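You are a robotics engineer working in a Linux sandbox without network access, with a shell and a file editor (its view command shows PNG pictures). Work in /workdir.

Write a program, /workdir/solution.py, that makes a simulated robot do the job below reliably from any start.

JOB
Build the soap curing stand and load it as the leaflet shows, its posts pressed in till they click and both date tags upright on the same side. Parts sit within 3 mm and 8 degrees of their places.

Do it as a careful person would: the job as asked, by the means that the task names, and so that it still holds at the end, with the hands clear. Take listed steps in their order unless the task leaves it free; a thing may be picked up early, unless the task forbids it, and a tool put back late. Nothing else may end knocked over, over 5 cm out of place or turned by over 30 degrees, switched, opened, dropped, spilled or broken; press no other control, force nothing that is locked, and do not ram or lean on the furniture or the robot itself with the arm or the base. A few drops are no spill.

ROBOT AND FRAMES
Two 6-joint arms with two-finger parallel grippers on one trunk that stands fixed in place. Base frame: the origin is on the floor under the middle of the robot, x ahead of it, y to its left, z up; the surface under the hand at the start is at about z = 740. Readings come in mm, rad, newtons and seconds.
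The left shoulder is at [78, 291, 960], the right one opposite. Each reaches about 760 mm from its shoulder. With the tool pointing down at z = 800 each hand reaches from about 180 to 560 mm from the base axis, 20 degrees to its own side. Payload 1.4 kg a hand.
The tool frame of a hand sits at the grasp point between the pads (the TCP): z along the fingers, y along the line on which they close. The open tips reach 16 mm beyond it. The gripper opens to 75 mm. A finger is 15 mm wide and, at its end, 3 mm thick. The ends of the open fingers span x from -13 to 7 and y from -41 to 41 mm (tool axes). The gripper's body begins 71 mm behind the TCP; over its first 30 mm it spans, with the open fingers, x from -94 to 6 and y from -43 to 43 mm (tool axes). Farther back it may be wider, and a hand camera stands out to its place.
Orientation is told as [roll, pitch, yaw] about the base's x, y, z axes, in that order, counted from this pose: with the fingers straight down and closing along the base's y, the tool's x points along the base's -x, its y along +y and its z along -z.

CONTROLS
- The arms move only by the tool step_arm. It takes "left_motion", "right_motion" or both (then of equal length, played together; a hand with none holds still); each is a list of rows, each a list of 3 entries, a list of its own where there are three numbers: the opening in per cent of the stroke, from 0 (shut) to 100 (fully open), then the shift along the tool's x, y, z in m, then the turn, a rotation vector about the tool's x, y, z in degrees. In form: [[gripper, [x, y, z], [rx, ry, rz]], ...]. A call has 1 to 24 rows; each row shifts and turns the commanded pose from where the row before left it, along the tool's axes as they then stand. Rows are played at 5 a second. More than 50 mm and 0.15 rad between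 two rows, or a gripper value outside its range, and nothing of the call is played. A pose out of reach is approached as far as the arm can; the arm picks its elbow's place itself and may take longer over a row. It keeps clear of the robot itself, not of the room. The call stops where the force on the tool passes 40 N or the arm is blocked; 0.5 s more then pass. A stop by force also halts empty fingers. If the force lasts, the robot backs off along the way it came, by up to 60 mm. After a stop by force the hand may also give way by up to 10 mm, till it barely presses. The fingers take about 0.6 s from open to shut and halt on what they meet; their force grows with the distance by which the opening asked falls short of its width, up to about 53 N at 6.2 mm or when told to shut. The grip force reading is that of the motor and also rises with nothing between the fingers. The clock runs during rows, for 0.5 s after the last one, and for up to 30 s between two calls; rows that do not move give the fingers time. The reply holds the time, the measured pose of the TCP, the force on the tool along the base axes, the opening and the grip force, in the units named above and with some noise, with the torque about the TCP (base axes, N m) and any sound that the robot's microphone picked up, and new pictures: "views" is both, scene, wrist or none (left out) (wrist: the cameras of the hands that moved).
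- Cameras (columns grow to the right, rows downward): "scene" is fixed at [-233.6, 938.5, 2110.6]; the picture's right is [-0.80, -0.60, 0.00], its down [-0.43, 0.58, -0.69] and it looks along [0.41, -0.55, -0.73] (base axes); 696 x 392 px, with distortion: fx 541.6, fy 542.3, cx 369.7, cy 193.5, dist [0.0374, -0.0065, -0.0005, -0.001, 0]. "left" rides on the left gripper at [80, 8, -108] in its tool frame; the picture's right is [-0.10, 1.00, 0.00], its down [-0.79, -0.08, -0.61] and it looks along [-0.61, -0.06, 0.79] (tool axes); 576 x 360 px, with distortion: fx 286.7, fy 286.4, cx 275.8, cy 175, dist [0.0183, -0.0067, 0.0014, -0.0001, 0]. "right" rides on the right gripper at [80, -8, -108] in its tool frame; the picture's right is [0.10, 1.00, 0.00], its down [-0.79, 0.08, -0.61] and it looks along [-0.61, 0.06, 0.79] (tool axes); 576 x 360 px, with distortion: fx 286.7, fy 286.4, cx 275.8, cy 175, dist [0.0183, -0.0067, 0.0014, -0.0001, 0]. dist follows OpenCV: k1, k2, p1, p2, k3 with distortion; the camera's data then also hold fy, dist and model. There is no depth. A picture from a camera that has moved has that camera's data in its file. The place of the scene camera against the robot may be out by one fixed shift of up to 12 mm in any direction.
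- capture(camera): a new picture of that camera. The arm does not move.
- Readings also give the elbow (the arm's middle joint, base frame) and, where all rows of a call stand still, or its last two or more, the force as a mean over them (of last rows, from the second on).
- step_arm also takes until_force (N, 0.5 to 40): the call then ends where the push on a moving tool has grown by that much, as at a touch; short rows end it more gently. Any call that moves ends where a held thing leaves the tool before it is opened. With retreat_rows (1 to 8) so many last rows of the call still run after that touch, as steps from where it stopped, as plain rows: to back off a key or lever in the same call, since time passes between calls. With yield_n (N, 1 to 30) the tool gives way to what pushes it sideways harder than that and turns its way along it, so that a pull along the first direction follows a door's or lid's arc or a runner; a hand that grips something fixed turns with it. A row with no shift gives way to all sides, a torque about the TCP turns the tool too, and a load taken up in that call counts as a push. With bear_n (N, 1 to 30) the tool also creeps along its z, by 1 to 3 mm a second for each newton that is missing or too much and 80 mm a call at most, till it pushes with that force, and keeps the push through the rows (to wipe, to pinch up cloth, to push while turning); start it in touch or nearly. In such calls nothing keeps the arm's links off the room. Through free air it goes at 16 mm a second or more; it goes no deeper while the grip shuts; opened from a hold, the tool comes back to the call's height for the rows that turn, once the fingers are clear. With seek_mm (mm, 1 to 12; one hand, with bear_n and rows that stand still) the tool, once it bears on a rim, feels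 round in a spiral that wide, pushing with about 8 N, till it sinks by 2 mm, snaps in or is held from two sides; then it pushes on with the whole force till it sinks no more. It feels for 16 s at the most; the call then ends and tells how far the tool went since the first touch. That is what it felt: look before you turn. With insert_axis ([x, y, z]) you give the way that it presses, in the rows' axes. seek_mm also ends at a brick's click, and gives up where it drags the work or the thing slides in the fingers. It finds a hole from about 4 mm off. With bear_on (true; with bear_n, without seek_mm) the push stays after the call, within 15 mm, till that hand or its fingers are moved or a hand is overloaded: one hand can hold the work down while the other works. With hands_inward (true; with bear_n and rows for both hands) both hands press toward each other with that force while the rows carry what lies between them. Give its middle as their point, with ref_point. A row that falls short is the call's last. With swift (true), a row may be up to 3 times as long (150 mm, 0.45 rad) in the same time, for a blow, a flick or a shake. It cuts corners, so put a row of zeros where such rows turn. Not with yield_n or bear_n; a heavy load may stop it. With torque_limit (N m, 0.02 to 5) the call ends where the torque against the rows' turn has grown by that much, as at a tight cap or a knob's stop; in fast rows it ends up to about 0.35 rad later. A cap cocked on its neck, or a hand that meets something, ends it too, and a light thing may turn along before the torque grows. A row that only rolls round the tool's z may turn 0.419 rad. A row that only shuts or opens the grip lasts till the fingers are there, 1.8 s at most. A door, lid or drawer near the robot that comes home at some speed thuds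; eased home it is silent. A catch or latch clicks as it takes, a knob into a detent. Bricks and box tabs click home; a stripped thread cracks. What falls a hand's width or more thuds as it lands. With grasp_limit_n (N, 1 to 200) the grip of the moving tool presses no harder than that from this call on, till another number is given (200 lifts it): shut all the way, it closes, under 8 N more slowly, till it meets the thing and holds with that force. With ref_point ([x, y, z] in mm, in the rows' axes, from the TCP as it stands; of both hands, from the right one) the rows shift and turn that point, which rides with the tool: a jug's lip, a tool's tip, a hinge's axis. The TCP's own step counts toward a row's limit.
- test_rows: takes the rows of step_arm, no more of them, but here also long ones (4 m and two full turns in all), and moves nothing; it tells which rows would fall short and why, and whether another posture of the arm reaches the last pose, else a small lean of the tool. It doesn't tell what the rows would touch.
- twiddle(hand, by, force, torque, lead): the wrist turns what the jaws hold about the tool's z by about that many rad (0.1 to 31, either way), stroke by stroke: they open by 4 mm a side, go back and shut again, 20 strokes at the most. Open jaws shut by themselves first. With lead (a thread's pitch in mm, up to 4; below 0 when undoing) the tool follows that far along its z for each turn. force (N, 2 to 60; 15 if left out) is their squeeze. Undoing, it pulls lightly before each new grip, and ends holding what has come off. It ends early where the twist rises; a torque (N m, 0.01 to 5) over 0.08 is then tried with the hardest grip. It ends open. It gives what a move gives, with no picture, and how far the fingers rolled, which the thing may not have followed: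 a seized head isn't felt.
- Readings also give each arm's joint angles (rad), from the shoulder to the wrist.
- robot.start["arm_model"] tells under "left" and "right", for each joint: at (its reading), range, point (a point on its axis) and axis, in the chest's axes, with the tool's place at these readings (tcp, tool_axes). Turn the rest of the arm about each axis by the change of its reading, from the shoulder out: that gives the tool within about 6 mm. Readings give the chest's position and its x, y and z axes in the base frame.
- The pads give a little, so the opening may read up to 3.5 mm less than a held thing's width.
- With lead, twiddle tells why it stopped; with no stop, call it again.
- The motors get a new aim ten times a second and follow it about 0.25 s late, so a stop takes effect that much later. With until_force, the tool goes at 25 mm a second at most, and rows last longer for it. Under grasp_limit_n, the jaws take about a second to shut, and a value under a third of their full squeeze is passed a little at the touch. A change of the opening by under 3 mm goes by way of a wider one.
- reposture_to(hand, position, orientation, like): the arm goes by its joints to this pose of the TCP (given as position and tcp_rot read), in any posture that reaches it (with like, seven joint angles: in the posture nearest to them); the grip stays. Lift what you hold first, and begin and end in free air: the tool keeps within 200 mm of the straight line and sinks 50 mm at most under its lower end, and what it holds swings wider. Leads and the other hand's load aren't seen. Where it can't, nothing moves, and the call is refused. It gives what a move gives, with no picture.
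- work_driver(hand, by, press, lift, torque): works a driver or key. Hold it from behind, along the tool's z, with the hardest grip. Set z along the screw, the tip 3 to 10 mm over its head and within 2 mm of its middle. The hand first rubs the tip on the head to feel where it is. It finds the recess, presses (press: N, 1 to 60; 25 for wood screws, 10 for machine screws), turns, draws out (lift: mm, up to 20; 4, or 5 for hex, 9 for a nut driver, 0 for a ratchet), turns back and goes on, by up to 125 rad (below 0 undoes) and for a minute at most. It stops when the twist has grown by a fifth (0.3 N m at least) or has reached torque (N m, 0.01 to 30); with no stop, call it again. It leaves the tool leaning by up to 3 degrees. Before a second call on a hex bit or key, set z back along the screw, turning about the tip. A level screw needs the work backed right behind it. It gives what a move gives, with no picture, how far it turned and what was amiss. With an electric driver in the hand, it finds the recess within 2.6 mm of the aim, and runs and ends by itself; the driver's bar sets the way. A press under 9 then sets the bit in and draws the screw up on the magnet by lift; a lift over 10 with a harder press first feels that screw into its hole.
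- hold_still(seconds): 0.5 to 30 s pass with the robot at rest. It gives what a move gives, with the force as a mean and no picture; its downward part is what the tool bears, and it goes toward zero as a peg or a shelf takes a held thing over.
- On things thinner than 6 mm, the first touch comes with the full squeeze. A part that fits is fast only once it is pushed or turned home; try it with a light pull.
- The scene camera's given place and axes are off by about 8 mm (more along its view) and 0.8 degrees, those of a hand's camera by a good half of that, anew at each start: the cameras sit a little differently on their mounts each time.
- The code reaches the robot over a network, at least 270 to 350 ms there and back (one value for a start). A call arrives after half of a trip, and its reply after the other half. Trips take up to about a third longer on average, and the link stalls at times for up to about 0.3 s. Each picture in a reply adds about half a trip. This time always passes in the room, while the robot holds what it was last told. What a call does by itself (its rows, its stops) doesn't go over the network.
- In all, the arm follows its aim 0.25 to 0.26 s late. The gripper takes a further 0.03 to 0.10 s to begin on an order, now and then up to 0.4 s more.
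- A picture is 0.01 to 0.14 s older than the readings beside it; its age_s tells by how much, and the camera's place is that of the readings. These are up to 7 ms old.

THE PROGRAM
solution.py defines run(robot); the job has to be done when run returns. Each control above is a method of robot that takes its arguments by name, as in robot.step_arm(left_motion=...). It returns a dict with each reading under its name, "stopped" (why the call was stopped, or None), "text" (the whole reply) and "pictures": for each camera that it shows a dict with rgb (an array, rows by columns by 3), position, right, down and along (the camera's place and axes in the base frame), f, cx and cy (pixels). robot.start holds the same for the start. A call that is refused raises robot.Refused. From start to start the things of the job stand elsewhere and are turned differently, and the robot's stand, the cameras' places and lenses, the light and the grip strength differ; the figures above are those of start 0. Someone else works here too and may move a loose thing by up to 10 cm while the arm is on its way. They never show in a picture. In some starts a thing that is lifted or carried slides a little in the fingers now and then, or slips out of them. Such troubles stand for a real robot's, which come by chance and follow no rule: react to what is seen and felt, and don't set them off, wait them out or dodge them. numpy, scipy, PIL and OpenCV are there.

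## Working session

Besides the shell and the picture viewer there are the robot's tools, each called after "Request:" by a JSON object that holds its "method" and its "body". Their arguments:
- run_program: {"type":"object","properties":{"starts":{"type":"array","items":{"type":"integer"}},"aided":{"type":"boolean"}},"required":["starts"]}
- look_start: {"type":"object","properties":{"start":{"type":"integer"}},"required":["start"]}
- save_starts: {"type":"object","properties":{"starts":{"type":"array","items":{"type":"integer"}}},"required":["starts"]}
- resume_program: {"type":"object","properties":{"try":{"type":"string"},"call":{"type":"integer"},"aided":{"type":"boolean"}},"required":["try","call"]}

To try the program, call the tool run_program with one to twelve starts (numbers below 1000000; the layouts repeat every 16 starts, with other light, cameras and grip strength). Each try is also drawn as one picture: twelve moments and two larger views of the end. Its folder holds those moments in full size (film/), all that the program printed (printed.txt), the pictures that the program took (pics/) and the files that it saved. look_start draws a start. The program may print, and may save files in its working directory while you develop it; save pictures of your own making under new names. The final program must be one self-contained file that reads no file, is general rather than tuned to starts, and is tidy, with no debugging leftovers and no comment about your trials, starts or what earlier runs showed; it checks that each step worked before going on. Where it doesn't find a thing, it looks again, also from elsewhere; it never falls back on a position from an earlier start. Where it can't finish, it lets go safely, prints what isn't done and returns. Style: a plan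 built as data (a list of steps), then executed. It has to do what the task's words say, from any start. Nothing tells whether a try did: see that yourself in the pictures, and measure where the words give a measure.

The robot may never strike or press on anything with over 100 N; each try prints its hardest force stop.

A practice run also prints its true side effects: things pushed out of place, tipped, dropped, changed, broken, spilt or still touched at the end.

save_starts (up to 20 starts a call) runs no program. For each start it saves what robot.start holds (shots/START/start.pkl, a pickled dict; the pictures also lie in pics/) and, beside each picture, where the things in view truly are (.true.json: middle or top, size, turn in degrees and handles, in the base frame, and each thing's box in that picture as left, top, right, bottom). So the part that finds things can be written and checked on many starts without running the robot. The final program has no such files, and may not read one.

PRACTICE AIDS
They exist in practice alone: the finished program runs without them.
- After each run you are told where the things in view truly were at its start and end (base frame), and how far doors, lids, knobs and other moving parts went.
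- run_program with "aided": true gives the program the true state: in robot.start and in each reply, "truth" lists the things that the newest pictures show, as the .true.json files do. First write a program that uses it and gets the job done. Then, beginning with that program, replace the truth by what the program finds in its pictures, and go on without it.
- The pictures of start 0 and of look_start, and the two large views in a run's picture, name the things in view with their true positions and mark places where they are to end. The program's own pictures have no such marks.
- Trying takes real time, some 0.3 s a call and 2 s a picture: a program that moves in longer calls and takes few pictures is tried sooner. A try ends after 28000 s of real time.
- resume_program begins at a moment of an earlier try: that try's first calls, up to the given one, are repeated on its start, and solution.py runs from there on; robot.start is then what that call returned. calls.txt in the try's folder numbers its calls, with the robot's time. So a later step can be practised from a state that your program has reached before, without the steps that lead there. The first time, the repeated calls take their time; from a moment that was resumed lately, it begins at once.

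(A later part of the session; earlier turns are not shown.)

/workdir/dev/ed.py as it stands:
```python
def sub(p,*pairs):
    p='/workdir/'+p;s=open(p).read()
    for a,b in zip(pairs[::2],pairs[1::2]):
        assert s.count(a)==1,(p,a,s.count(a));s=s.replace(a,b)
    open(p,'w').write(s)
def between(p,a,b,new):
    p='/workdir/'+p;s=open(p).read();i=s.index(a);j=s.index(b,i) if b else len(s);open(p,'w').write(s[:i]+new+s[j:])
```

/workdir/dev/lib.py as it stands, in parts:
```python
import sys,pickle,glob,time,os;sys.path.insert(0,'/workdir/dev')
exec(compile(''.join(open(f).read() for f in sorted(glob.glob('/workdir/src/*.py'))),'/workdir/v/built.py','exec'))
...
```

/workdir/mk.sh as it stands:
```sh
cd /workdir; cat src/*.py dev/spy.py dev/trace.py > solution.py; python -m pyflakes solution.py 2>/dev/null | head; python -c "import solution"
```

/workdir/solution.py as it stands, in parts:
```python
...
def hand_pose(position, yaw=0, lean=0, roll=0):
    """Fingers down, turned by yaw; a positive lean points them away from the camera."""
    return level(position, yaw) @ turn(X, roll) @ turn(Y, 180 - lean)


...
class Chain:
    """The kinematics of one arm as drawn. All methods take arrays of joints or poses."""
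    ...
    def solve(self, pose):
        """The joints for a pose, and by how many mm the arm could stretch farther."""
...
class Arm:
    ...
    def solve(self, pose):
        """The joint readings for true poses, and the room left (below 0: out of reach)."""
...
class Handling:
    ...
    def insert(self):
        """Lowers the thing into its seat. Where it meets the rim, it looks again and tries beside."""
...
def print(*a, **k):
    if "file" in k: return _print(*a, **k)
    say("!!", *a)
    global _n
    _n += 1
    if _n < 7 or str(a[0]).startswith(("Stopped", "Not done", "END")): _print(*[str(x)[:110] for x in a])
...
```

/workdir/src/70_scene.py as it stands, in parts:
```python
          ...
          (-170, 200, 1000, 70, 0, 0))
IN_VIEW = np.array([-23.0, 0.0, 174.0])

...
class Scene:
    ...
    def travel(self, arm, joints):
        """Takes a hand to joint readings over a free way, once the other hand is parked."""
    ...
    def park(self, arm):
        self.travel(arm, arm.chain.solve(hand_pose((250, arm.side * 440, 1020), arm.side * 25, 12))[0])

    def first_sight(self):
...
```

View /workdir/runs/023_start30/film.png

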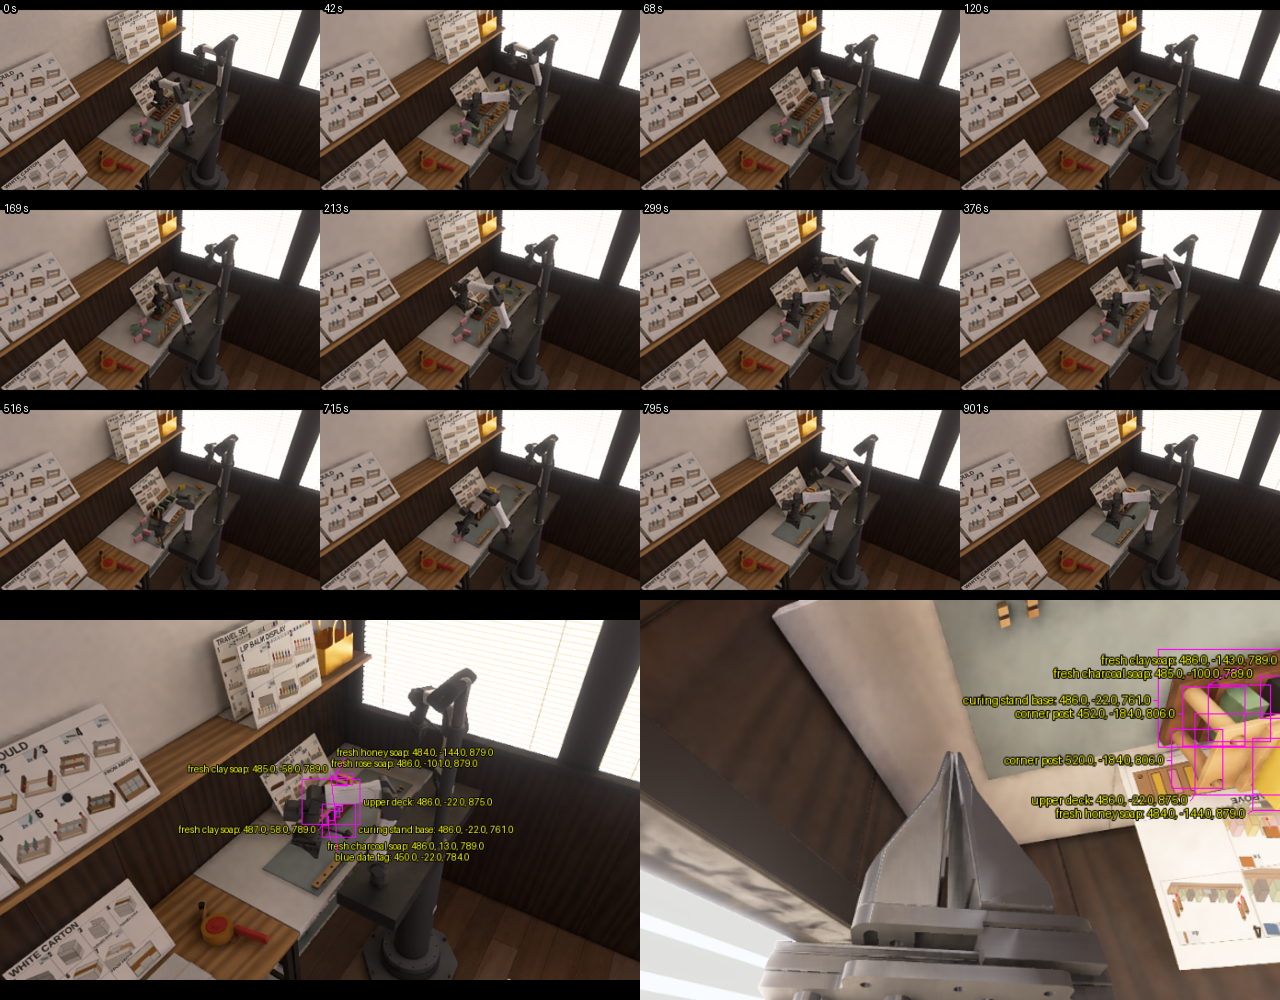

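```bash
cd /workdir; for s in 23 24 28 29 30 42; do f=runs/023_start$s/log.txt; echo "$s snaps $(grep -c 'HOME post.*snap' $f) pecks $(grep -c PECK $f) moves $(grep -c MOVE $f)"; done; grep -n -B12 -A32 "deck slipped" runs/023_start42/log.txt | cut -c1-190; tail -14 runs/023_start30/log.txt | cut -c1-200;  grep -n -B4 -A12 "not seen" runs/023_start24/log.txt | cut -c1-190
```

```text
23 snaps 4 pecks 0 moves 20
24 snaps 4 pecks 3 moves 24
28 snaps 4 pecks 1 moves 21
29 snaps 4 pecks 1 moves 20
30 snaps 4 pecks 1 moves 19
42 snaps 4 pecks 1 moves 21
397-  STOCK [('base', 0), ('deck', 2), ('post', 'S'), ('post', 'S'), ('post', 'S'), ('post', 'S'), ('rose s', 1), ('rose s', 1), ('clay s', 'S'), ('clay s', 'S'), ('clay s', 'S'), ('charco',
398-MOVE deck [443.6 -23.9 745.6] right w10 lean 37>37 askew 0 cost 0.6 SEAT [584.6 -22.7 846. ]
399-   #271 t619/646/49 r n13  [586.7 -16.5 932.7] F [-4.9 -3.4 -2.5] w 0.6 0.1  
400-   #272 picture right
401-  tray None
402-   #273 t623/649/49 r n12  [423.8 -18.1 852.3] F [ 1.9  2.4 -1.5] w 32.3 0.0  
403-   #274 picture right
404-  confirm deck [ 0.7  1.5  1.4 -0.1 -0.4 -0.1] share 0.93 n280
405-   #275 t627/652/49 r n12 until=18 [442.9 -16.5 801.7] F [-2.6 -1.7  1.3] w 32.3 0.1  
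406-   #276 t629/654/49 r n1 grasp=50 [442.9 -15.4 802. ] F [-0.8 -0.9 -0.2] w 11.7 46.6  
407-   #277 t631/656/49 r n4  [438.9 -18.2 821.9] F [ 0.4 -0.6 -4.6] w 11.7 46.8  
408-   #278 t633/658/49 r n18  [448.9 -15.4 953.9] F [3.3 2.7 0.8] w 0.0 38.5 stopped in row 7 (right hand): the held thing left the tool; the commanded pose is now the measured one 
409:!! Trying again: the deck slipped out of the fingers
410-  MISLAY deck [448.6 -21.9 898.4]
411-   #279 t635/659/49 r n7  [ 314.1    7.6 1065.6] F [ 0.1 -1.2 -2.4] w 0.0 37.7  
412-   #280 picture right
413-   #281 t639/662/49 r n9  [ 341.   -92.2 1072.6] F [1.9 1.2 1.2] w 0.0 38.1  
414-   #282 picture right
415-   #283 t642/665/49 r n9  [ 428.1 -147.4 1069.7] F [-3.9  0.5 -2. ] w 0.0 38.4  
416-   #284 picture right
417-  STOCK [('deck', 'L')]
418-  FOUND [('deck', [439.0, -26.0, 749.0], [-0.01, -0.0, 1.0], False)] lost []
419-MOVE deck [439.5 -26.3 748.9] right w10 lean 36>37 askew 0 cost 0.6 SEAT [584.6 -22.7 846. ]
420-   #285 t649/670/50 r n23  [585.  -16.6 928.8] F [4.5 2.9 0.7] w 0.0 38.3  
421-   #286 picture right
422-  tray None
423-   #287 t653/674/50 r n13  [420.5 -19.6 854.3] F [ 1.8  0.7 -0.5] w 32.1 0.2  
424-   #288 picture right
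425-  confirm deck [ 1.4  3.6 -1.8  0.2 -0.5  0.4] share 0.93 n271
426-   #289 t657/678/50 r n12 until=18 [439.1 -17.  802.7] F [-2.4 -1.7  0.9] w 32.1 0.1  
427-   #290 t658/680/50 r n1 grasp=50 [439.7 -16.6 802.6] F [-3.3 -2.7  0.5] w 11.7 45.6  
428-   #291 t660/683/50 r n4  [436.2 -18.8 822.9] F [ 0.7  1.  -3.7] w 11.6 45.8  
429-   #292 t664/689/50 r n18  [583.  -19.7 934.1] F [ 2.2  2.  -1.4] w 11.6 46.2  
430-   #293 picture right
431-  load [ 0.3 -0.1 -1.1  0.1  0.2  0.1] share 0.75 n265 rel [-2.7 -1.7 28.7  0.3  0.7 -0.3]
432-   #294 t666/691/50 r n3  [584.9 -17.7 918.6] F [ 0.7  0.8 -2.6] w 11.6 45.5  
433-   #295 t668/694/50 r n3  [585.2 -18.2 908.7] F [ 1.2  1.1 -2.5] w 11.6 45.3  
434-  sunk to 7 [-0.5 -0.6  2.9 -0.2  0.5  0.2]
435-   #296 t669/696/50 r n2  [585.7 -18.2 905.8] F [5.5 3.4 1.4] w 11.6 45.9  
436-  sunk to 2 [ 0.1 -0.5  0.  -0.1  0.4  0.2]
437-   #297 t670/698/50 r n2  [585.7 -17.8 904.8] F [4.2 4.2 5.6] w 11.6 45.4  
438-  sunk to -3 [ 0.3 -0.1 -1.  -0.2  0.1  0.2]
439-   #298 picture right
440-  load [-0.1  0.   0.   0.   0.1 -0.1] share 0.82 n262 rel [ 0.1 -0.6 -0.7 -0.1  0.3  0.1]
441-  HOME deck -1.0 
   #440 picture right
  tray [ 1.7 -1.  -2.2  0.   0.1 -0. ]
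   #441 t884/1006/74 r n20  [ 367.6  -24.  1035.9] F [ 0.2 -1.  -2.4] w 1.2 0.1  
   #442 picture right
   #443 t888/1010/74 r n13  [ 411.5  -94.9 1034.4] F [-3.9 -1.9 -2.5] w 1.2 0.0  
   #444 picture right
  STOCK [('deck', 'S'), ('honey ', 'S'), ('honey ', 'S'), ('honey ', 'S'), ('rose s', 'S'), ('rose s', 'S'), ('orange', 'S')]
   #445 t892/1014/74 r n13  [ 365.6  -26.1 1032.8] F [2.8 2.7 1.6] w 1.2 0.1  
   #446 picture right
   #447 t896/1018/74 r n12  [ 413.5  -93.1 1034.1] F [-0.5  0.5 -1.3] w 1.2 0.2  
   #448 picture right
  STOCK [('deck', 'S'), ('honey ', 'S'), ('honey ', 'S'), ('honey ', 'S'), ('rose s', 'S'), ('rose s', 'S'), ('orange', 'S')]
   #449 t901/1023/74 r n15  [ 252.3 -439.9 1018.2] F [ 2.5 -1.4  1.5] w 1.2 0.1  
!! END calls 449 cpu 74 troubles 0 seated 19
561-   #369 t757/808/51 r n17  [ 247.8 -437.8 1023.3] F [-1.7 -0.9 -2. ] w 29.5 0.1  
562-   #370 t760/810/51 l n12  [531.5 288.8 855.4] F [-2.8  0.7  2. ] w 43.6 0.0  
563-   #371 picture left
564-  MISLAY rose soap [579.2 265.9 772.1]
565:!! Trying again: the rose soap is not seen in its place
566-   #372 t763/813/51 l n7  [508.5 311.8 942. ] F [-1.5  0.3 -0.9] w 0.1 40.3  
567-   #373 picture left
568-   #374 t767/816/51 l n14  [514.2 208.1 941.3] F [-3.5  1.2 -1.6] w 0.1 39.9  
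569-   #375 picture left
570-   #376 t773/821/51 l n23  [523.3 385.9 917.2] F [ 1.5 -0.1  0.8] w 0.1 39.1  
571-   #377 picture left
572-  STOCK [('rose s', 3), ('rose s', 2), ('rose s', 2)]
573-  FOUND [] lost []
574-MOVE rose soap [578.  265.4 770.6] left w22 lean 51>52 askew 0 cost 1.6 SEAT [584.8 -85.6 879. ]
575-   #378 t777/825/52 l n8  [529.8 291.6 847.8] F [2.5 1.2 0.2] w 43.8 0.1  
576-   #379 picture left
577-  confirm rose soap [ 0.3 -5.9 -0.  -0.6  0.4 -8.4] share 0.45 n61
```

```bash
cd /workdir; cat > /tmp/e5.py <<'E'
import sys;sys.path.insert(0,'/workdir/dev')
from ed import *
sub('src/70_scene.py','''        self.travel(arm, arm.chain.solve(hand_pose((250, arm.side * 440, 1020), arm.side * 25, 12))[0])
''','''        self.travel(arm, arm.chain.solve(PARKED[arm.name])[0])
''','''IN_VIEW = np''','''PARKED = {"left": hand_pose((170, 510, 1020), 55, 12), "right": hand_pose((250, -440, 1020), -25, 12)}
IN_VIEW = np''')
E
python /tmp/e5.py; sh mk.sh; cat dev/x_drop.py; python -c "
import solution as s
print(s.Chain(1).solve(s.PARKED['left']), s.Chain(-1).solve(s.PARKED['right']), s.JOINT_LOW, s.JOINT_HIGH)"; grep -h "slipped" runs/0*/log.txt | sort | uniq -c
```

```text
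DROP_KINDS = ("post", "tag")
_call = Spy.__getattr__
def _dropping(s, name):
    call = _call(s, name)
    def injected(**k):
        for arm in JOB.scene.arms if name == "step_arm" else ():
            rows = k.get(arm.name + "_motion", [])
            if arm.load and arm.load.kind in DROP_KINDS and len(rows) > 11 and not hasattr(arm.load, "fell"):
                arm.load.fell = True
                cut = [list(r) for r in rows[:9 + s.n % 3]]
                for r in cut[-2:]: r[0] = (arm.span + 10) / .75
                say("TEST drop", arm.load.name); call(**{arm.name + "_motion": cut})
                return call(**{arm.name + "_motion": [[0, [0, 0, 0], [0, 0, 0]]]})
        return call(**k)
    return injected
Spy.__getattr__ = _dropping
PLAN = [PLAN[1], PLAN[2], PLAN[3], PLAN[5]]
(array([-1.1, -0.1,  1.8,  1.3,  1.5, -0.1]), np.float64(146.47038243760124)) (array([-0.6, -0.1,  1.8,  1.3,  1.5, -0.2]), np.float64(147.0067399094503)) [-2.6 -1.5  0.  -1.5  0.  -2.1] [3.  2.1 3.  1.5 3.1 2.1]
      3 !! Trying again: the blue tag slipped out of the fingers
      5 !! Trying again: the charcoal soap slipped out of the fingers
      4 !! Trying again: the clay soap slipped out of the fingers
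      1 !! Trying again: the deck slipped out of the fingers
      1 !! Trying again: the honey soap slipped out of the fingers
     14 !! Trying again: the orange tag slipped out of the fingers
      4 !! Trying again: the post slipped out of the fingers
      4 !! Trying again: the rose soap slipped out of the fingers
```

```bash
cd /workdir; grep -c "slipped" runs/0*/log.txt | grep -v ":0"; for f in $(grep -l "tag slipped\|post slipped" runs/02*/log.txt runs/017*/log.txt); do echo == $f; grep -A40 "tag slipped\|post slipped" $f | grep "!!\|FOUND\|MOVE\|HOME" | cut -c1-170 | head -12; done
```

```text
runs/009_start11/log.txt:13
runs/009_start3/log.txt:1
runs/014_start15/log.txt:2
runs/014_start2/log.txt:1
runs/017_start3/log.txt:1
runs/017_start4/log.txt:2
runs/019_start0/log.txt:1
runs/019_start7/log.txt:5
runs/020_start17/log.txt:2
runs/020_start19/log.txt:1
runs/020_start26/log.txt:1
runs/020_start31/log.txt:1
runs/021_start33/log.txt:3
runs/022_start16/log.txt:1
runs/023_start42/log.txt:1
== runs/020_start26/log.txt
!! Trying again: the blue tag slipped out of the fingers
  FOUND [('blue tag', [402.0, -372.0, 783.0], [-0.0, 0.01, 1.0], False)] lost []
MOVE blue tag [ 401.7 -372.4  783.2] right w3 lean 24>25 askew 0 cost 0.9 SEAT [548.1 -22.6 784. ]
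  HOME blue tag -0.0 
== runs/021_start33/log.txt
!! Trying again: the orange tag slipped out of the fingers
  FOUND [('honey soap', [709.0, -139.0, 868.0], [-0.94, -0.01, -0.35], False)] lost ['orange tag', 'base', 'honey soap', 'rose soap', 'rose soap']
  FOUND [] lost ['orange tag', 'base', 'honey soap', 'rose soap', 'rose soap', 'honey soap', 'rose soap']
  FOUND [] lost ['orange tag', 'base', 'honey soap', 'rose soap', 'rose soap', 'honey soap', 'rose soap']
```

```bash
cd /workdir; sh mk.sh; cat dev/x_drop.py >> solution.py
```

```text
(no output)
```

Request:
{"method": "run_program", "body": {"starts": [32,39,44,45], "aided": true}}

```text
start 32: the program ran to its end; ended at 497 s after 153 calls; force stops 0; side effects: none; picture: runs/024_start32/film.png
truly, at the start (base frame, mm): curing stand base middle [536.0, -72.0, 761.0], turned -90.0 degrees; upper deck middle [396.0, -72.0, 775.0], turned -90.0 degrees; fresh charcoal soap middle [398.0, -339.0, 771.0], turned 89.0 degrees; fresh clay soap middle [553.0, 154.0, 771.0], turned 106.0 degrees; fresh charcoal soap middle [725.0, -335.0, 765.0], turned 139.0 degrees; fresh clay soap middle [368.0, 386.0, 768.0], turned -18.0 degrees; fresh charcoal soap middle [692.0, 231.0, 765.0], turned 63.0 degrees; fresh clay soap middle [387.0, -520.0, 765.0], turned -85.0 degrees; fresh rose soap middle [430.0, 229.0, 771.0], turned 135.0 degrees; fresh honey soap middle [517.0, -306.0, 771.0], turned 156.0 degrees; fresh rose soap middle [544.0, 402.0, 765.0], turned 72.0 degrees; fresh honey soap middle [521.0, -475.0, 771.0], turned 178.0 degrees; fresh rose soap middle [504.0, 246.0, 771.0], turned 168.0 degrees; fresh honey soap middle [418.0, -279.0, 771.0], turned -98.0 degrees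; blue date tag middle [348.0, -422.0, 766.0], turned -90.0 degrees; orange date tag middle [348.0, -332.0, 766.0], turned -90.0 degrees
truly, at the end (base frame, mm): curing stand base middle [536.0, -72.0, 761.0], turned -90.0 degrees; upper deck middle [396.0, -72.0, 775.0], turned -90.0 degrees; fresh charcoal soap middle [398.0, -339.0, 771.0], turned 89.0 degrees; fresh clay soap middle [553.0, 154.0, 771.0], turned 106.0 degrees; fresh charcoal soap middle [725.0, -335.0, 765.0], turned 139.0 degrees; fresh clay soap middle [368.0, 386.0, 768.0], turned -18.0 degrees; fresh charcoal soap middle [692.0, 231.0, 765.0], turned 63.0 degrees; fresh clay soap middle [387.0, -520.0, 765.0], turned -85.0 degrees; fresh rose soap middle [430.0, 229.0, 771.0], turned 135.0 degrees; fresh honey soap middle [517.0, -306.0, 771.0], turned 156.0 degrees; fresh rose soap middle [544.0, 402.0, 765.0], turned 72.0 degrees; fresh honey soap middle [521.0, -475.0, 771.0], turned 178.0 degrees; fresh rose soap middle [504.0, 246.0, 771.0], turned 168.0 degrees; fresh honey soap middle [418.0, -279.0, 771.0], turned -98.0 degrees; blue date tag middle [638.0, -429.0, 741.0], turned -32.0 degrees; orange date tag middle [348.0, -332.0, 766.0], turned -90.0 degrees
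Trying again: the blue tag slipped out of the fingers
Trying again: the blue tag is not seen in its place
Trying again: the blue tag was not gripped well
Trying again: the blue tag can't be taken
Trying again: the blue tag can't be taken
Trying again: the blue tag can't be taken
Stopped: too many tries have failed
Not done: put the blue tag into the base; press the four posts in till they click; set the deck on the posts, its slot a
END calls 153 cpu 193 troubles 16 seated 0

start 39: the program ran to its end; ended at 1352 s after 588 calls; force stops 0; side effects: none; picture: runs/024_start39/film.png
truly, at the start (base frame, mm): curing stand base middle [486.0, -122.0, 761.0], turned -90.0 degrees; upper deck middle [346.0, -122.0, 775.0], turned -90.0 degrees; fresh charcoal soap middle [519.0, -590.0, 765.0], turned 53.0 degrees; fresh clay soap middle [419.0, 292.0, 771.0], turned 170.0 degrees; fresh charcoal soap middle [386.0, -357.0, 771.0], turned -90.0 degrees; fresh clay soap middle [345.0, 399.0, 765.0], turned -153.0 degrees; fresh charcoal soap middle [500.0, 220.0, 771.0], turned -72.0 degrees; fresh clay soap middle [488.0, -340.0, 771.0], turned -67.0 degrees; fresh rose soap middle [497.0, 289.0, 771.0], turned 70.0 degrees; fresh honey soap middle [565.0, -409.0, 769.0], turned 67.0 degrees; fresh rose soap middle [624.0, 253.0, 765.0], turned -62.0 degrees; fresh honey soap middle [473.0, -469.0, 771.0], turned -59.0 degrees; fresh rose soap middle [565.0, 146.0, 765.0], turned 3.0 degrees; fresh honey soap middle [318.0, -544.0, 771.0], turned 94.0 degrees; blue date tag middle [298.0, -472.0, 766.0], turned -90.0 degrees; orange date tag middle [298.0, -382.0, 766.0], turned -90.0 degrees
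truly, at the end (base frame, mm): curing stand base middle [486.0, -122.0, 761.0], turned -90.0 degrees; upper deck middle [486.0, -121.0, 875.0], turned -90.0 degrees; fresh charcoal soap middle [519.0, -590.0, 765.0], turned 53.0 degrees; fresh charcoal soap middle [386.0, -357.0, 771.0], turned -90.0 degrees; fresh charcoal soap middle [500.0, 220.0, 771.0], turned -72.0 degrees; fresh clay soap middle [488.0, -340.0, 771.0], turned -67.0 degrees; fresh rose soap middle [497.0, 289.0, 771.0], turned 70.0 degrees; fresh honey soap middle [565.0, -410.0, 769.0], turned 67.0 degrees; fresh rose soap middle [624.0, 253.0, 765.0], turned -62.0 degrees; fresh honey soap middle [473.0, -469.0, 771.0], turned -59.0 degrees; fresh rose soap middle [565.0, 146.0, 765.0], turned 3.0 degrees; fresh honey soap middle [318.0, -544.0, 771.0], turned 94.0 degrees; blue date tag middle [450.0, -122.0, 784.0], turned -90.0 degrees; orange date tag middle [448.0, -121.0, 874.0], turned 90.0 degrees; corner post middle [520.0, 40.0, 806.0], turned 25.0 degrees; corner post middle [452.0, -284.0, 806.0], turned -49.0 degrees
Trying again: the blue tag slipped out of the fingers
Trying again: the blue tag is not seen in its place
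Trying again: the post slipped out of the fingers
Trying again: the post slipped out of the fingers
Trying again: the post slipped out of the fingers
Trying again: the post slipped out of the fingers
END calls 588 cpu 459 troubles 12 seated 7

start 44: the program ran to its end; ended at 1330 s after 476 calls; force stops 0; side effects: none; picture: runs/024_start44/film.png
truly, at the start (base frame, mm): curing stand base middle [586.0, -172.0, 761.0], turned -90.0 degrees; upper deck middle [446.0, -172.0, 775.0], turned -90.0 degrees; fresh charcoal soap middle [477.0, -449.0, 771.0], turned 88.0 degrees; fresh clay soap middle [612.0, 54.0, 771.0], turned -82.0 degrees; fresh charcoal soap middle [595.0, -507.0, 771.0], turned -126.0 degrees; fresh clay soap middle [422.0, 333.0, 765.0], turned -26.0 degrees; fresh charcoal soap middle [498.0, 308.0, 765.0], turned 154.0 degrees; fresh clay soap middle [665.0, -439.0, 765.0], turned 174.0 degrees; fresh rose soap middle [457.0, 123.0, 771.0], turned -40.0 degrees; fresh honey soap middle [383.0, -622.0, 765.0], turned -105.0 degrees; fresh rose soap middle [544.0, 85.0, 771.0], turned -12.0 degrees; fresh honey soap middle [624.0, -639.0, 751.0], turned 100.0 degrees; fresh rose soap middle [568.0, 332.0, 765.0], turned -151.0 degrees; fresh honey soap middle [591.0, -407.0, 771.0], turned -90.0 degrees; blue date tag middle [398.0, -522.0, 766.0], turned -90.0 degrees; orange date tag middle [398.0, -432.0, 766.0], turned -90.0 degrees
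truly, at the end (base frame, mm): curing stand base middle [586.0, -172.0, 761.0], turned -90.0 degrees; upper deck middle [446.0, -172.0, 775.0], turned -90.0 degrees; fresh charcoal soap middle [477.0, -445.0, 771.0], turned 92.0 degrees; fresh clay soap middle [612.0, 54.0, 771.0], turned -82.0 degrees; fresh charcoal soap middle [595.0, -507.0, 771.0], turned -126.0 degrees; fresh charcoal soap middle [498.0, 308.0, 765.0], turned 154.0 degrees; fresh clay soap middle [665.0, -439.0, 765.0], turned 174.0 degrees; fresh rose soap middle [457.0, 122.0, 771.0], turned -40.0 degrees; fresh honey soap middle [383.0, -622.0, 765.0], turned -105.0 degrees; fresh rose soap middle [544.0, 85.0, 771.0], turned -12.0 degrees; fresh honey soap middle [624.0, -639.0, 751.0], turned 100.0 degrees; fresh rose soap middle [568.0, 332.0, 765.0], turned -151.0 degrees; fresh honey soap middle [544.0, -648.0, 765.0], turned -149.0 degrees; blue date tag middle [552.0, -172.0, 784.0], turned -90.0 degrees; orange date tag middle [398.0, -432.0, 766.0], turned -90.0 degrees; corner post middle [552.0, -10.0, 806.0], turned -153.0 degrees
Trying again: the blue tag slipped out of the fingers
Trying again: the blue tag is not seen in its place
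Trying again: the blue tag is not seen in its place
Trying again: the post slipped out of the fingers
Trying again: the post is not seen in its place
Trying again: the post slipped out of the fingers
Stopped: too many tries have failed
Not done: press the four posts in till they click; set the deck on the posts, its slot above that of the base; put the o
END calls 476 cpu 309 troubles 25 seated 4

start 45: the program ran to its end; ended at 808 s after 230 calls; force stops 0; side effects: none; picture: runs/024_start45/film.png
truly, at the start (base frame, mm): curing stand base middle [486.0, -72.0, 761.0], turned -90.0 degrees; upper deck middle [346.0, -72.0, 775.0], turned -90.0 degrees; fresh charcoal soap middle [434.0, -355.0, 771.0], turned -104.0 degrees; fresh clay soap middle [453.0, 167.0, 771.0], turned -119.0 degrees; fresh charcoal soap middle [284.0, -517.0, 769.0], turned -49.0 degrees; fresh clay soap middle [603.0, 297.0, 765.0], turned -123.0 degrees; fresh charcoal soap middle [545.0, 389.0, 751.0], turned -100.0 degrees; fresh clay soap middle [407.0, -458.0, 771.0], turned 60.0 degrees; fresh rose soap middle [395.0, 430.0, 765.0], turned 173.0 degrees; fresh honey soap middle [495.0, -451.0, 771.0], turned 173.0 degrees; fresh rose soap middle [552.0, 197.0, 770.0], turned 124.0 degrees; fresh honey soap middle [565.0, -484.0, 769.0], turned -79.0 degrees; fresh rose soap middle [461.0, 365.0, 770.0], turned 20.0 degrees; fresh honey soap middle [671.0, -340.0, 765.0], turned 174.0 degrees; blue date tag middle [298.0, -422.0, 766.0], turned -90.0 degrees; orange date tag middle [298.0, -332.0, 766.0], turned -90.0 degrees
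truly, at the end (base frame, mm): curing stand base middle [486.0, -72.0, 761.0], turned -90.0 degrees; upper deck middle [346.0, -72.0, 775.0], turned -90.0 degrees; fresh charcoal soap middle [435.0, -355.0, 771.0], turned -105.0 degrees; fresh clay soap middle [453.0, 167.0, 771.0], turned -119.0 degrees; fresh charcoal soap middle [285.0, -517.0, 769.0], turned -49.0 degrees; fresh clay soap middle [603.0, 297.0, 765.0], turned -123.0 degrees; fresh charcoal soap middle [545.0, 389.0, 751.0], turned -100.0 degrees; fresh clay soap middle [407.0, -458.0, 771.0], turned 60.0 degrees; fresh rose soap middle [395.0, 430.0, 765.0], turned 173.0 degrees; fresh honey soap middle [495.0, -451.0, 771.0], turned 173.0 degrees; fresh rose soap middle [553.0, 197.0, 770.0], turned 124.0 degrees; fresh honey soap middle [565.0, -484.0, 769.0], turned -79.0 degrees; fresh rose soap middle [461.0, 366.0, 770.0], turned 20.0 degrees; fresh honey soap middle [671.0, -340.0, 765.0], turned 174.0 degrees; blue date tag middle [376.0, -373.0, 748.0], turned -60.0 degrees; orange date tag middle [298.0, -332.0, 766.0], turned -90.0 degrees
Trying again: the blue tag slipped out of the fingers
Trying again: the blue tag is not seen in its place
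Trying again: the blue tag is not seen in its place
Trying again: the blue tag is not seen in its place
Trying again: the blue tag is not seen in its place
Trying again: the blue tag is not seen in its place
Stopped: too many tries have failed
Not done: put the blue tag into the base; press the four posts in till they click; set the deck on the posts, its slot a
END calls 230 cpu 466 troubles 9 seated 0
```

```bash
cd /workdir; for s in 32 45; do echo == $s; sed -n '/^SURVEY/,$p' runs/024_start$s/log.txt | grep -v "picture\|STOCK" | awk '!/^   #/ || /grasp|until|stopped/' | cut -c1-170 | head -75; done
```

```text
== 32
SURVEY [('base', [534.0, -72.0, 746.0]), ('deck', [394.0, -72.0, 746.0]), ('post', [346.0, 157.0, 802.0]), ('post', [346.0, 210.0, 802.0]), ('post', [346.0, 262.0, 802.0]
MOVE blue tag [ 345.6 -423.3  767.4] right w3 lean 14>14 askew 0 cost 0.7 SEAT [497.7 -72.4 784. ]
  confirm blue tag [ 2.7  0.6  0.1  0.   0.5 -0. ] share 0.81 n66
   #46 t107/103/15 r n12 until=18 [ 343.7 -405.6  786.2] F [-1.7  0.2  1.4] w 25.0 0.1  
   #47 t108/104/15 r n1 grasp=40 [ 344.5 -406.2  786.6] F [-0.1  1.1  3.4] w 2.0 50.2  
TEST drop blue tag
!! Trying again: the blue tag slipped out of the fingers
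  MISLAY blue tag [ 397.1 -371.9  870.5]
  FOUND [('blue tag', [406.0, -384.0, 747.0], [-1.0, -0.04, -0.07], False)] lost []
MOVE blue tag [ 405.8 -383.8  747.2] right w40 lean 17>14 askew 0 cost 15.9 STAGE [ 428.8 -432.5  747.5]
  confirm blue tag [ 2.  -1.6  0.3  0.1 -0.3 -0.1] share 0.84 n33
   #60 t162/181/42 r n12 until=18 [ 404.6 -387.4  763.7] F [0.1 0.2 1.3] w 49.7 0.0  
   #62 t165/185/42 r n1 grasp=40 [ 408.6 -385.9  761.1] F [-2.9  1.4 19.2] w 38.9 36.7  
  load [-0.4 -0.5  1.1 -1.6  0.4  0. ] share 0.83 n78 rel [-0.5 -0.7 28.6 -2.1 -0.3 -0.4]
  sunk to 3 [-0.6 -1.7  5.1 -2.1 -0.2 -0.4]
  sunk to -3 [-0.3 -1.4  0.8 -1.9  0.1 -0.4]
  confirm blue tag [-0.5 -0.2  1.7  0.4  0.2 -0.4] share 0.95 n66
MOVE blue tag [ 428.  -434.1  749.2] right w40 lean 44>-45 askew 0 cost 7.9 STAGE [ 653.8 -312.5  760. ]
  confirm blue tag [-1.7  0.9 -1.9 -0.5  0.2  0.1] share 0.96 n66
   #74 t212/258/63 r n12 until=18 [ 410.6 -429.8  761.8] F [-0.9  1.   2.2] w 62.2 0.0  
   #76 t215/262/63 r n1 grasp=40 [ 417.3 -432.3  758.9] F [-1.9  1.8  3.2] w 38.6 36.5  
  load [-0.3 -0.5  4.8  1.8 -0.5  0.1] share 0.93 n78 rel [-1.6 -1.8 32.4  1.2 -0.4  0.2]
  sunk to 3 [-1.5 -0.7  4.1  1.2 -0.6  0.2]
  sunk to -3 [-0.9 -1.1  2.7  1.9 -0.1 -0.3]
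  sunk to 1 [-0.7 -1.5  3.9  1.9 -0.  -0.2]
  MISLAY blue tag [ 653.1 -313.9  760. ]
!! Trying again: the blue tag is not seen in its place
  FOUND [('blue tag', [639.0, -334.0, 740.0], [-1.0, 0.01, -0.01], False)] lost []
MOVE blue tag [ 638.6 -334.   739.6] right w40 lean 38>38 askew 0 cost 16.8 STAGE [458.8 167.5 747.5]
  confirm blue tag [ 1.3 -0.6  0.6  0.2  0.4 -0.4] share 0.96 n66
   #97 t295/376/102 r n12 until=18 [ 635.4 -345.4  759. ] F [-7.2  1.8  1.7] w 62.4 0.0  
   #99 t299/379/102 r n1 grasp=40 [ 636.5 -343.3  753.5] F [-0.8 -3.7  7.6] w 0.0 40.8  
  MISLAY blue tag [ 639.9 -334.6  740.2]
!! Trying again: the blue tag was not gripped well
  FOUND [('blue tag', [635.0, -429.0, 741.0], [-1.0, -0.0, 0.03], False)] lost []
!! Trying again: the blue tag can't be taken
!! Trying again: the blue tag can't be taken
!! Trying again: the blue tag can't be taken
!! Trying again: the blue tag can't be taken
!! Trying again: the blue tag can't be taken
!! Trying again: the blue tag can't be taken
!! Trying again: the blue tag can't be taken
!! Trying again: the blue tag can't be taken
!! Trying again: the blue tag can't be taken
!! Trying again: the blue tag can't be taken
!! Trying again: the blue tag can't be taken
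!! Stopped: too many tries have failed
!! Not done: put the blue tag into the base; press the four posts in till they click; set the deck on the posts, its slot above that of the base; put the orange tag into 
!! END calls 153 cpu 193 troubles 16 seated 0
== 45
SURVEY [('base', [484.0, -72.0, 746.0]), ('deck', [344.0, -73.0, 746.0]), ('post', [296.0, 157.0, 803.0]), ('post', [295.0, 209.0, 803.0]), ('post', [295.0, 262.0, 803.0]
MOVE blue tag [ 297.  -423.3  768.5] right w3 lean 14>14 askew 0 cost 0.5 SEAT [447.7 -72.5 784. ]
  confirm blue tag [ 1.3 -0.2 -0.1 -0.1  0.6 -0.1] share 0.73 n66
   #46 t112/109/16 r n13 until=18 [ 293.2 -406.5  784.8] F [-0.5  0.4  0.9] w 25.2 0.0  
   #47 t113/111/16 r n1 grasp=40 [ 293.5 -407.8  784.5] F [-1.5  0.   0.9] w 2.0 51.1  
TEST drop blue tag
!! Trying again: the blue tag slipped out of the fingers
  MISLAY blue tag [ 345.5 -378.6  872.5]
  FOUND [('blue tag', [348.0, -380.0, 747.0], [-1.0, -0.02, 0.04], False)] lost []
MOVE blue tag [ 348.3 -380.1  746.6] right w40 lean 15>14 askew 0 cost 15.3 STAGE [ 361.8 -387.4  747.5]
  confirm blue tag [ 2.3 -1.   1.3 -0.5  0.2  0.6] share 0.85 n66
   #60 t171/224/73 r n12 until=18 [ 349.3 -382.9  763.4] F [ 0.8 -1.1  1.5] w 49.5 0.0  
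   #62 t174/228/73 r n1 grasp=40 [ 342.5 -384.3  758.7] F [-0.9  3.6 29.5] w 38.9 40.0  
  load [-1.  -0.3  1.4 -0.6  0.6 -0.4] share 0.86 n78 rel [-0.4  1.6 29.6 -0.5  0.9 -0.7]
  sunk to 3 [-0.6  0.   5.3 -0.5  0.9 -0.8]
  sunk to -3 [-0.8  0.2  1.1 -0.5  0.9 -0.8]
  confirm blue tag [-0.3 -0.8  1.9  0.4 -0.1 -1.1] share 0.95 n66
MOVE blue tag [ 360.8 -387.9  749.4] right w40 lean 51>-38 askew 0 cost 7.4 STAGE [ 361.8 -297.4  766. ]
  MISLAY blue tag [ 360.8 -387.9  749.4]
!! Trying again: the blue tag is not seen in its place
  FOUND [] lost []
MOVE blue tag [ 359.5 -386.   747.8] right w40 lean 51>-38 askew 0 cost 7.7 STAGE [ 361.8 -297.4  766. ]
  confirm blue tag [0. 0. 0. 0. 0. 0.] share 0.00 n4
   #83 t276/378/129 r n12 until=18 [ 343.5 -376.7  761.2] F [-1.4 -0.1  1.9] w 55.5 0.0  
   #85 t279/382/129 r n1 grasp=40 [ 350.8 -375.5  759.3] F [ 0.3 -0.4  5.3] w 38.7 39.6  
  load [ 0.1 -1.1  4.  -5.6 -1.7  0.2] share 0.98 n78 rel [-0.8  0.3 30.6 -5.  -1.7  0.5]
  load [ 0.   0.   0.1  0.1  0.  -0. ] share 0.98 n78 rel [ 0.1 -1.3 22.7 -0.9 -0.1  0.2]
  sunk to 3 [ 0.6 -1.7  5.6 -0.5 -0.3  0.1]
  sunk to -3 [ 1.6 -2.8  2.4 -1.4 -0.4  0.3]
  sunk to 0 [ 1.6 -2.4  3.1 -1.4 -0.4  0.3]
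  confirm blue tag [-0.7 -1.2 -0.1  0.2 -0.4  0.3] share 0.52 n66
MOVE blue tag [ 362.7 -301.   765.9] right w3 lean 20>20 askew 0 cost 0.1 SEAT [447.7 -72.5 784. ]
  MISLAY blue tag [ 362.7 -301.   765.9]
!! Trying again: the blue tag is not seen in its place
  FOUND [('blue tag', [365.0, -321.0, 748.0], [-1.0, 0.04, 0.02], False)] lost []
MOVE blue tag [ 364.6 -320.8  747.8] right w40 lean 13>14 askew 0 cost 15.3 STAGE [ 361.8 -387.4  747.5]
  confirm blue tag [ 2.2 -0.7  1.2  0.8  0.6 -0. ] share 0.84 n66
   #109 t363/521/193 r n12 until=18 [ 363.4 -316.3  762.4] F [-2.2  1.1  1. ] w 49.4 0.4  
   #111 t366/525/193 r n1 grasp=40 [ 359.  -316.9  760.5] F [-0.5 -0.3 22. ] w 38.7 40.2  
  load [-0.5  0.8  1.3 -1.  -1.  -0.2] share 0.89 n78 rel [ 0.6  3.7 29.   0.2 -1.5  0.3]
  sunk to 3 [ 0.2  3.2  4.7  0.2 -1.5  0.3]
  sunk to -3 [-0.3  4.2  1.3  0.1 -1.4  0.3]
  confirm blue tag [ 0.1  0.5  1.7 -0.5 -0.2  0.5] share 0.93 n66
MOVE blue tag [ 361.6 -382.7  749.2] right w40 lean 52>-38 askew 0 cost 7.7 STAGE [ 361.8 -297.4  766. ]
  MISLAY blue tag [ 361.6 -382.7  749.2]
!! Trying again: the blue tag is not seen in its place
  FOUND [] lost []
MOVE blue tag [ 359.6 -382.9  747.7] right w40 lean 46>-45 askew 0 cost 8.6 STAGE [ 361.8 -387.4  766. ]
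  confirm blue tag [ 3.   0.2  0.4  0.  -0.1 -0.6] share 0.64 n30
   #132 t472/702/270 r n12 until=18 [ 348.3 -371.9  760.8] F [-2.  -0.5  1.8] w 56.1 0.1  
   #134 t475/707/270 r n1 grasp=40 [ 356.4 -374.   759.6] F [-0.2  0.1  5.4] w 38.7 40.4  
  load [  1.8   0.6   8.7   6.4 -10.1   0.1] share 0.97 n78 rel [-0.3  1.9 34.1  6.1 -9.5  0.7]
  load [-0.  -0.   0.1 -0.   0.   0.1] share 0.95 n78 rel [ 0.9  0.5 23.5  0.6 -0.7  0. ]
  sunk to 3 [ 1.   2.2  4.7  0.7 -0.6  0.2]
  sunk to -3 [ 2.7  2.8  2.2  1.1 -1.4  0.3]
  sunk to 0 [ 3.3  2.4  3.   1.1 -1.3  0.3]
  confirm blue tag [-1.8 -0.5 -0.1  0.5  0.4  0.3] share 0.52 n66
MOVE blue tag [ 363.4 -385.4  765.9] right w3 lean 19>20 askew 0 cost 0.0 SEAT [447.7 -72.5 784. ]
  MISLAY blue tag [ 363.4 -385.4  765.9]
!! Trying again: the blue tag is not seen in its place
  FOUND [('blue tag', [375.0, -372.0, 748.0], [-1.0, -0.07, -0.05], False)] lost []
MOVE blue tag [ 375.3 -372.4  747.8] right w40 lean 12>15 askew 0 cost 16.4 STAGE [ 361.8 -297.4  747.5]
  confirm blue tag [ 0.4 -1.3  1.   0.5 -0.5  0.6] share 0.76 n66
   #158 t557/830/329 r n12 until=18 [ 376.7 -370.5  763.2] F [-3.6  0.4  6.6] w 49.8 0.1  
   #160 t560/833/329 r n1 grasp=40 [ 373.6 -366.9  761. ] F [-1.9  0.2 27.2] w 38.9 39.7  
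  load [-0.7 -4.5  0.4  2.  -0.9 -0.5] share 0.68 n78 rel [-0.  -5.1 28.4  2.  -1.  -0.3]
  sunk to 3 [-0.1 -5.   4.9  2.  -1.  -0.3]
  sunk to -3 [-0.5 -5.1  0.9  2.  -1.  -0.3]
  confirm blue tag [-1.9  0.   1.9 -1.1  0.4 -1.6] share 0.89 n66
MOVE blue tag [ 359.4 -302.4  749.4] right w40 lean 43>-45 askew 0 cost 8.2 STAGE [ 361.8 -387.4  766. ]
  confirm blue tag [-1.4 -2.4 -0.1  1.2 -0.2  0.3] share 0.94 n66
   #173 t622/923/371 r n12 until=18 [ 351.2 -314.1  759.6] F [-0.9  0.   1.7] w 49.9 0.1  
   #175 t625/927/371 r n1 grasp=40 [ 353.4 -308.5  756.7] F [ 1.  -2.8  6.4] w 39.0 40.0  
  load [-0.7 -0.7  7.   1.4 -2.5  0.2] share 0.92 n78 rel [-1.9 -0.8 34.3  1.3 -2.3  0.4]
  sunk to 3 [-1.6 -2.3  4.7  1.2 -2.3  0.3]
```

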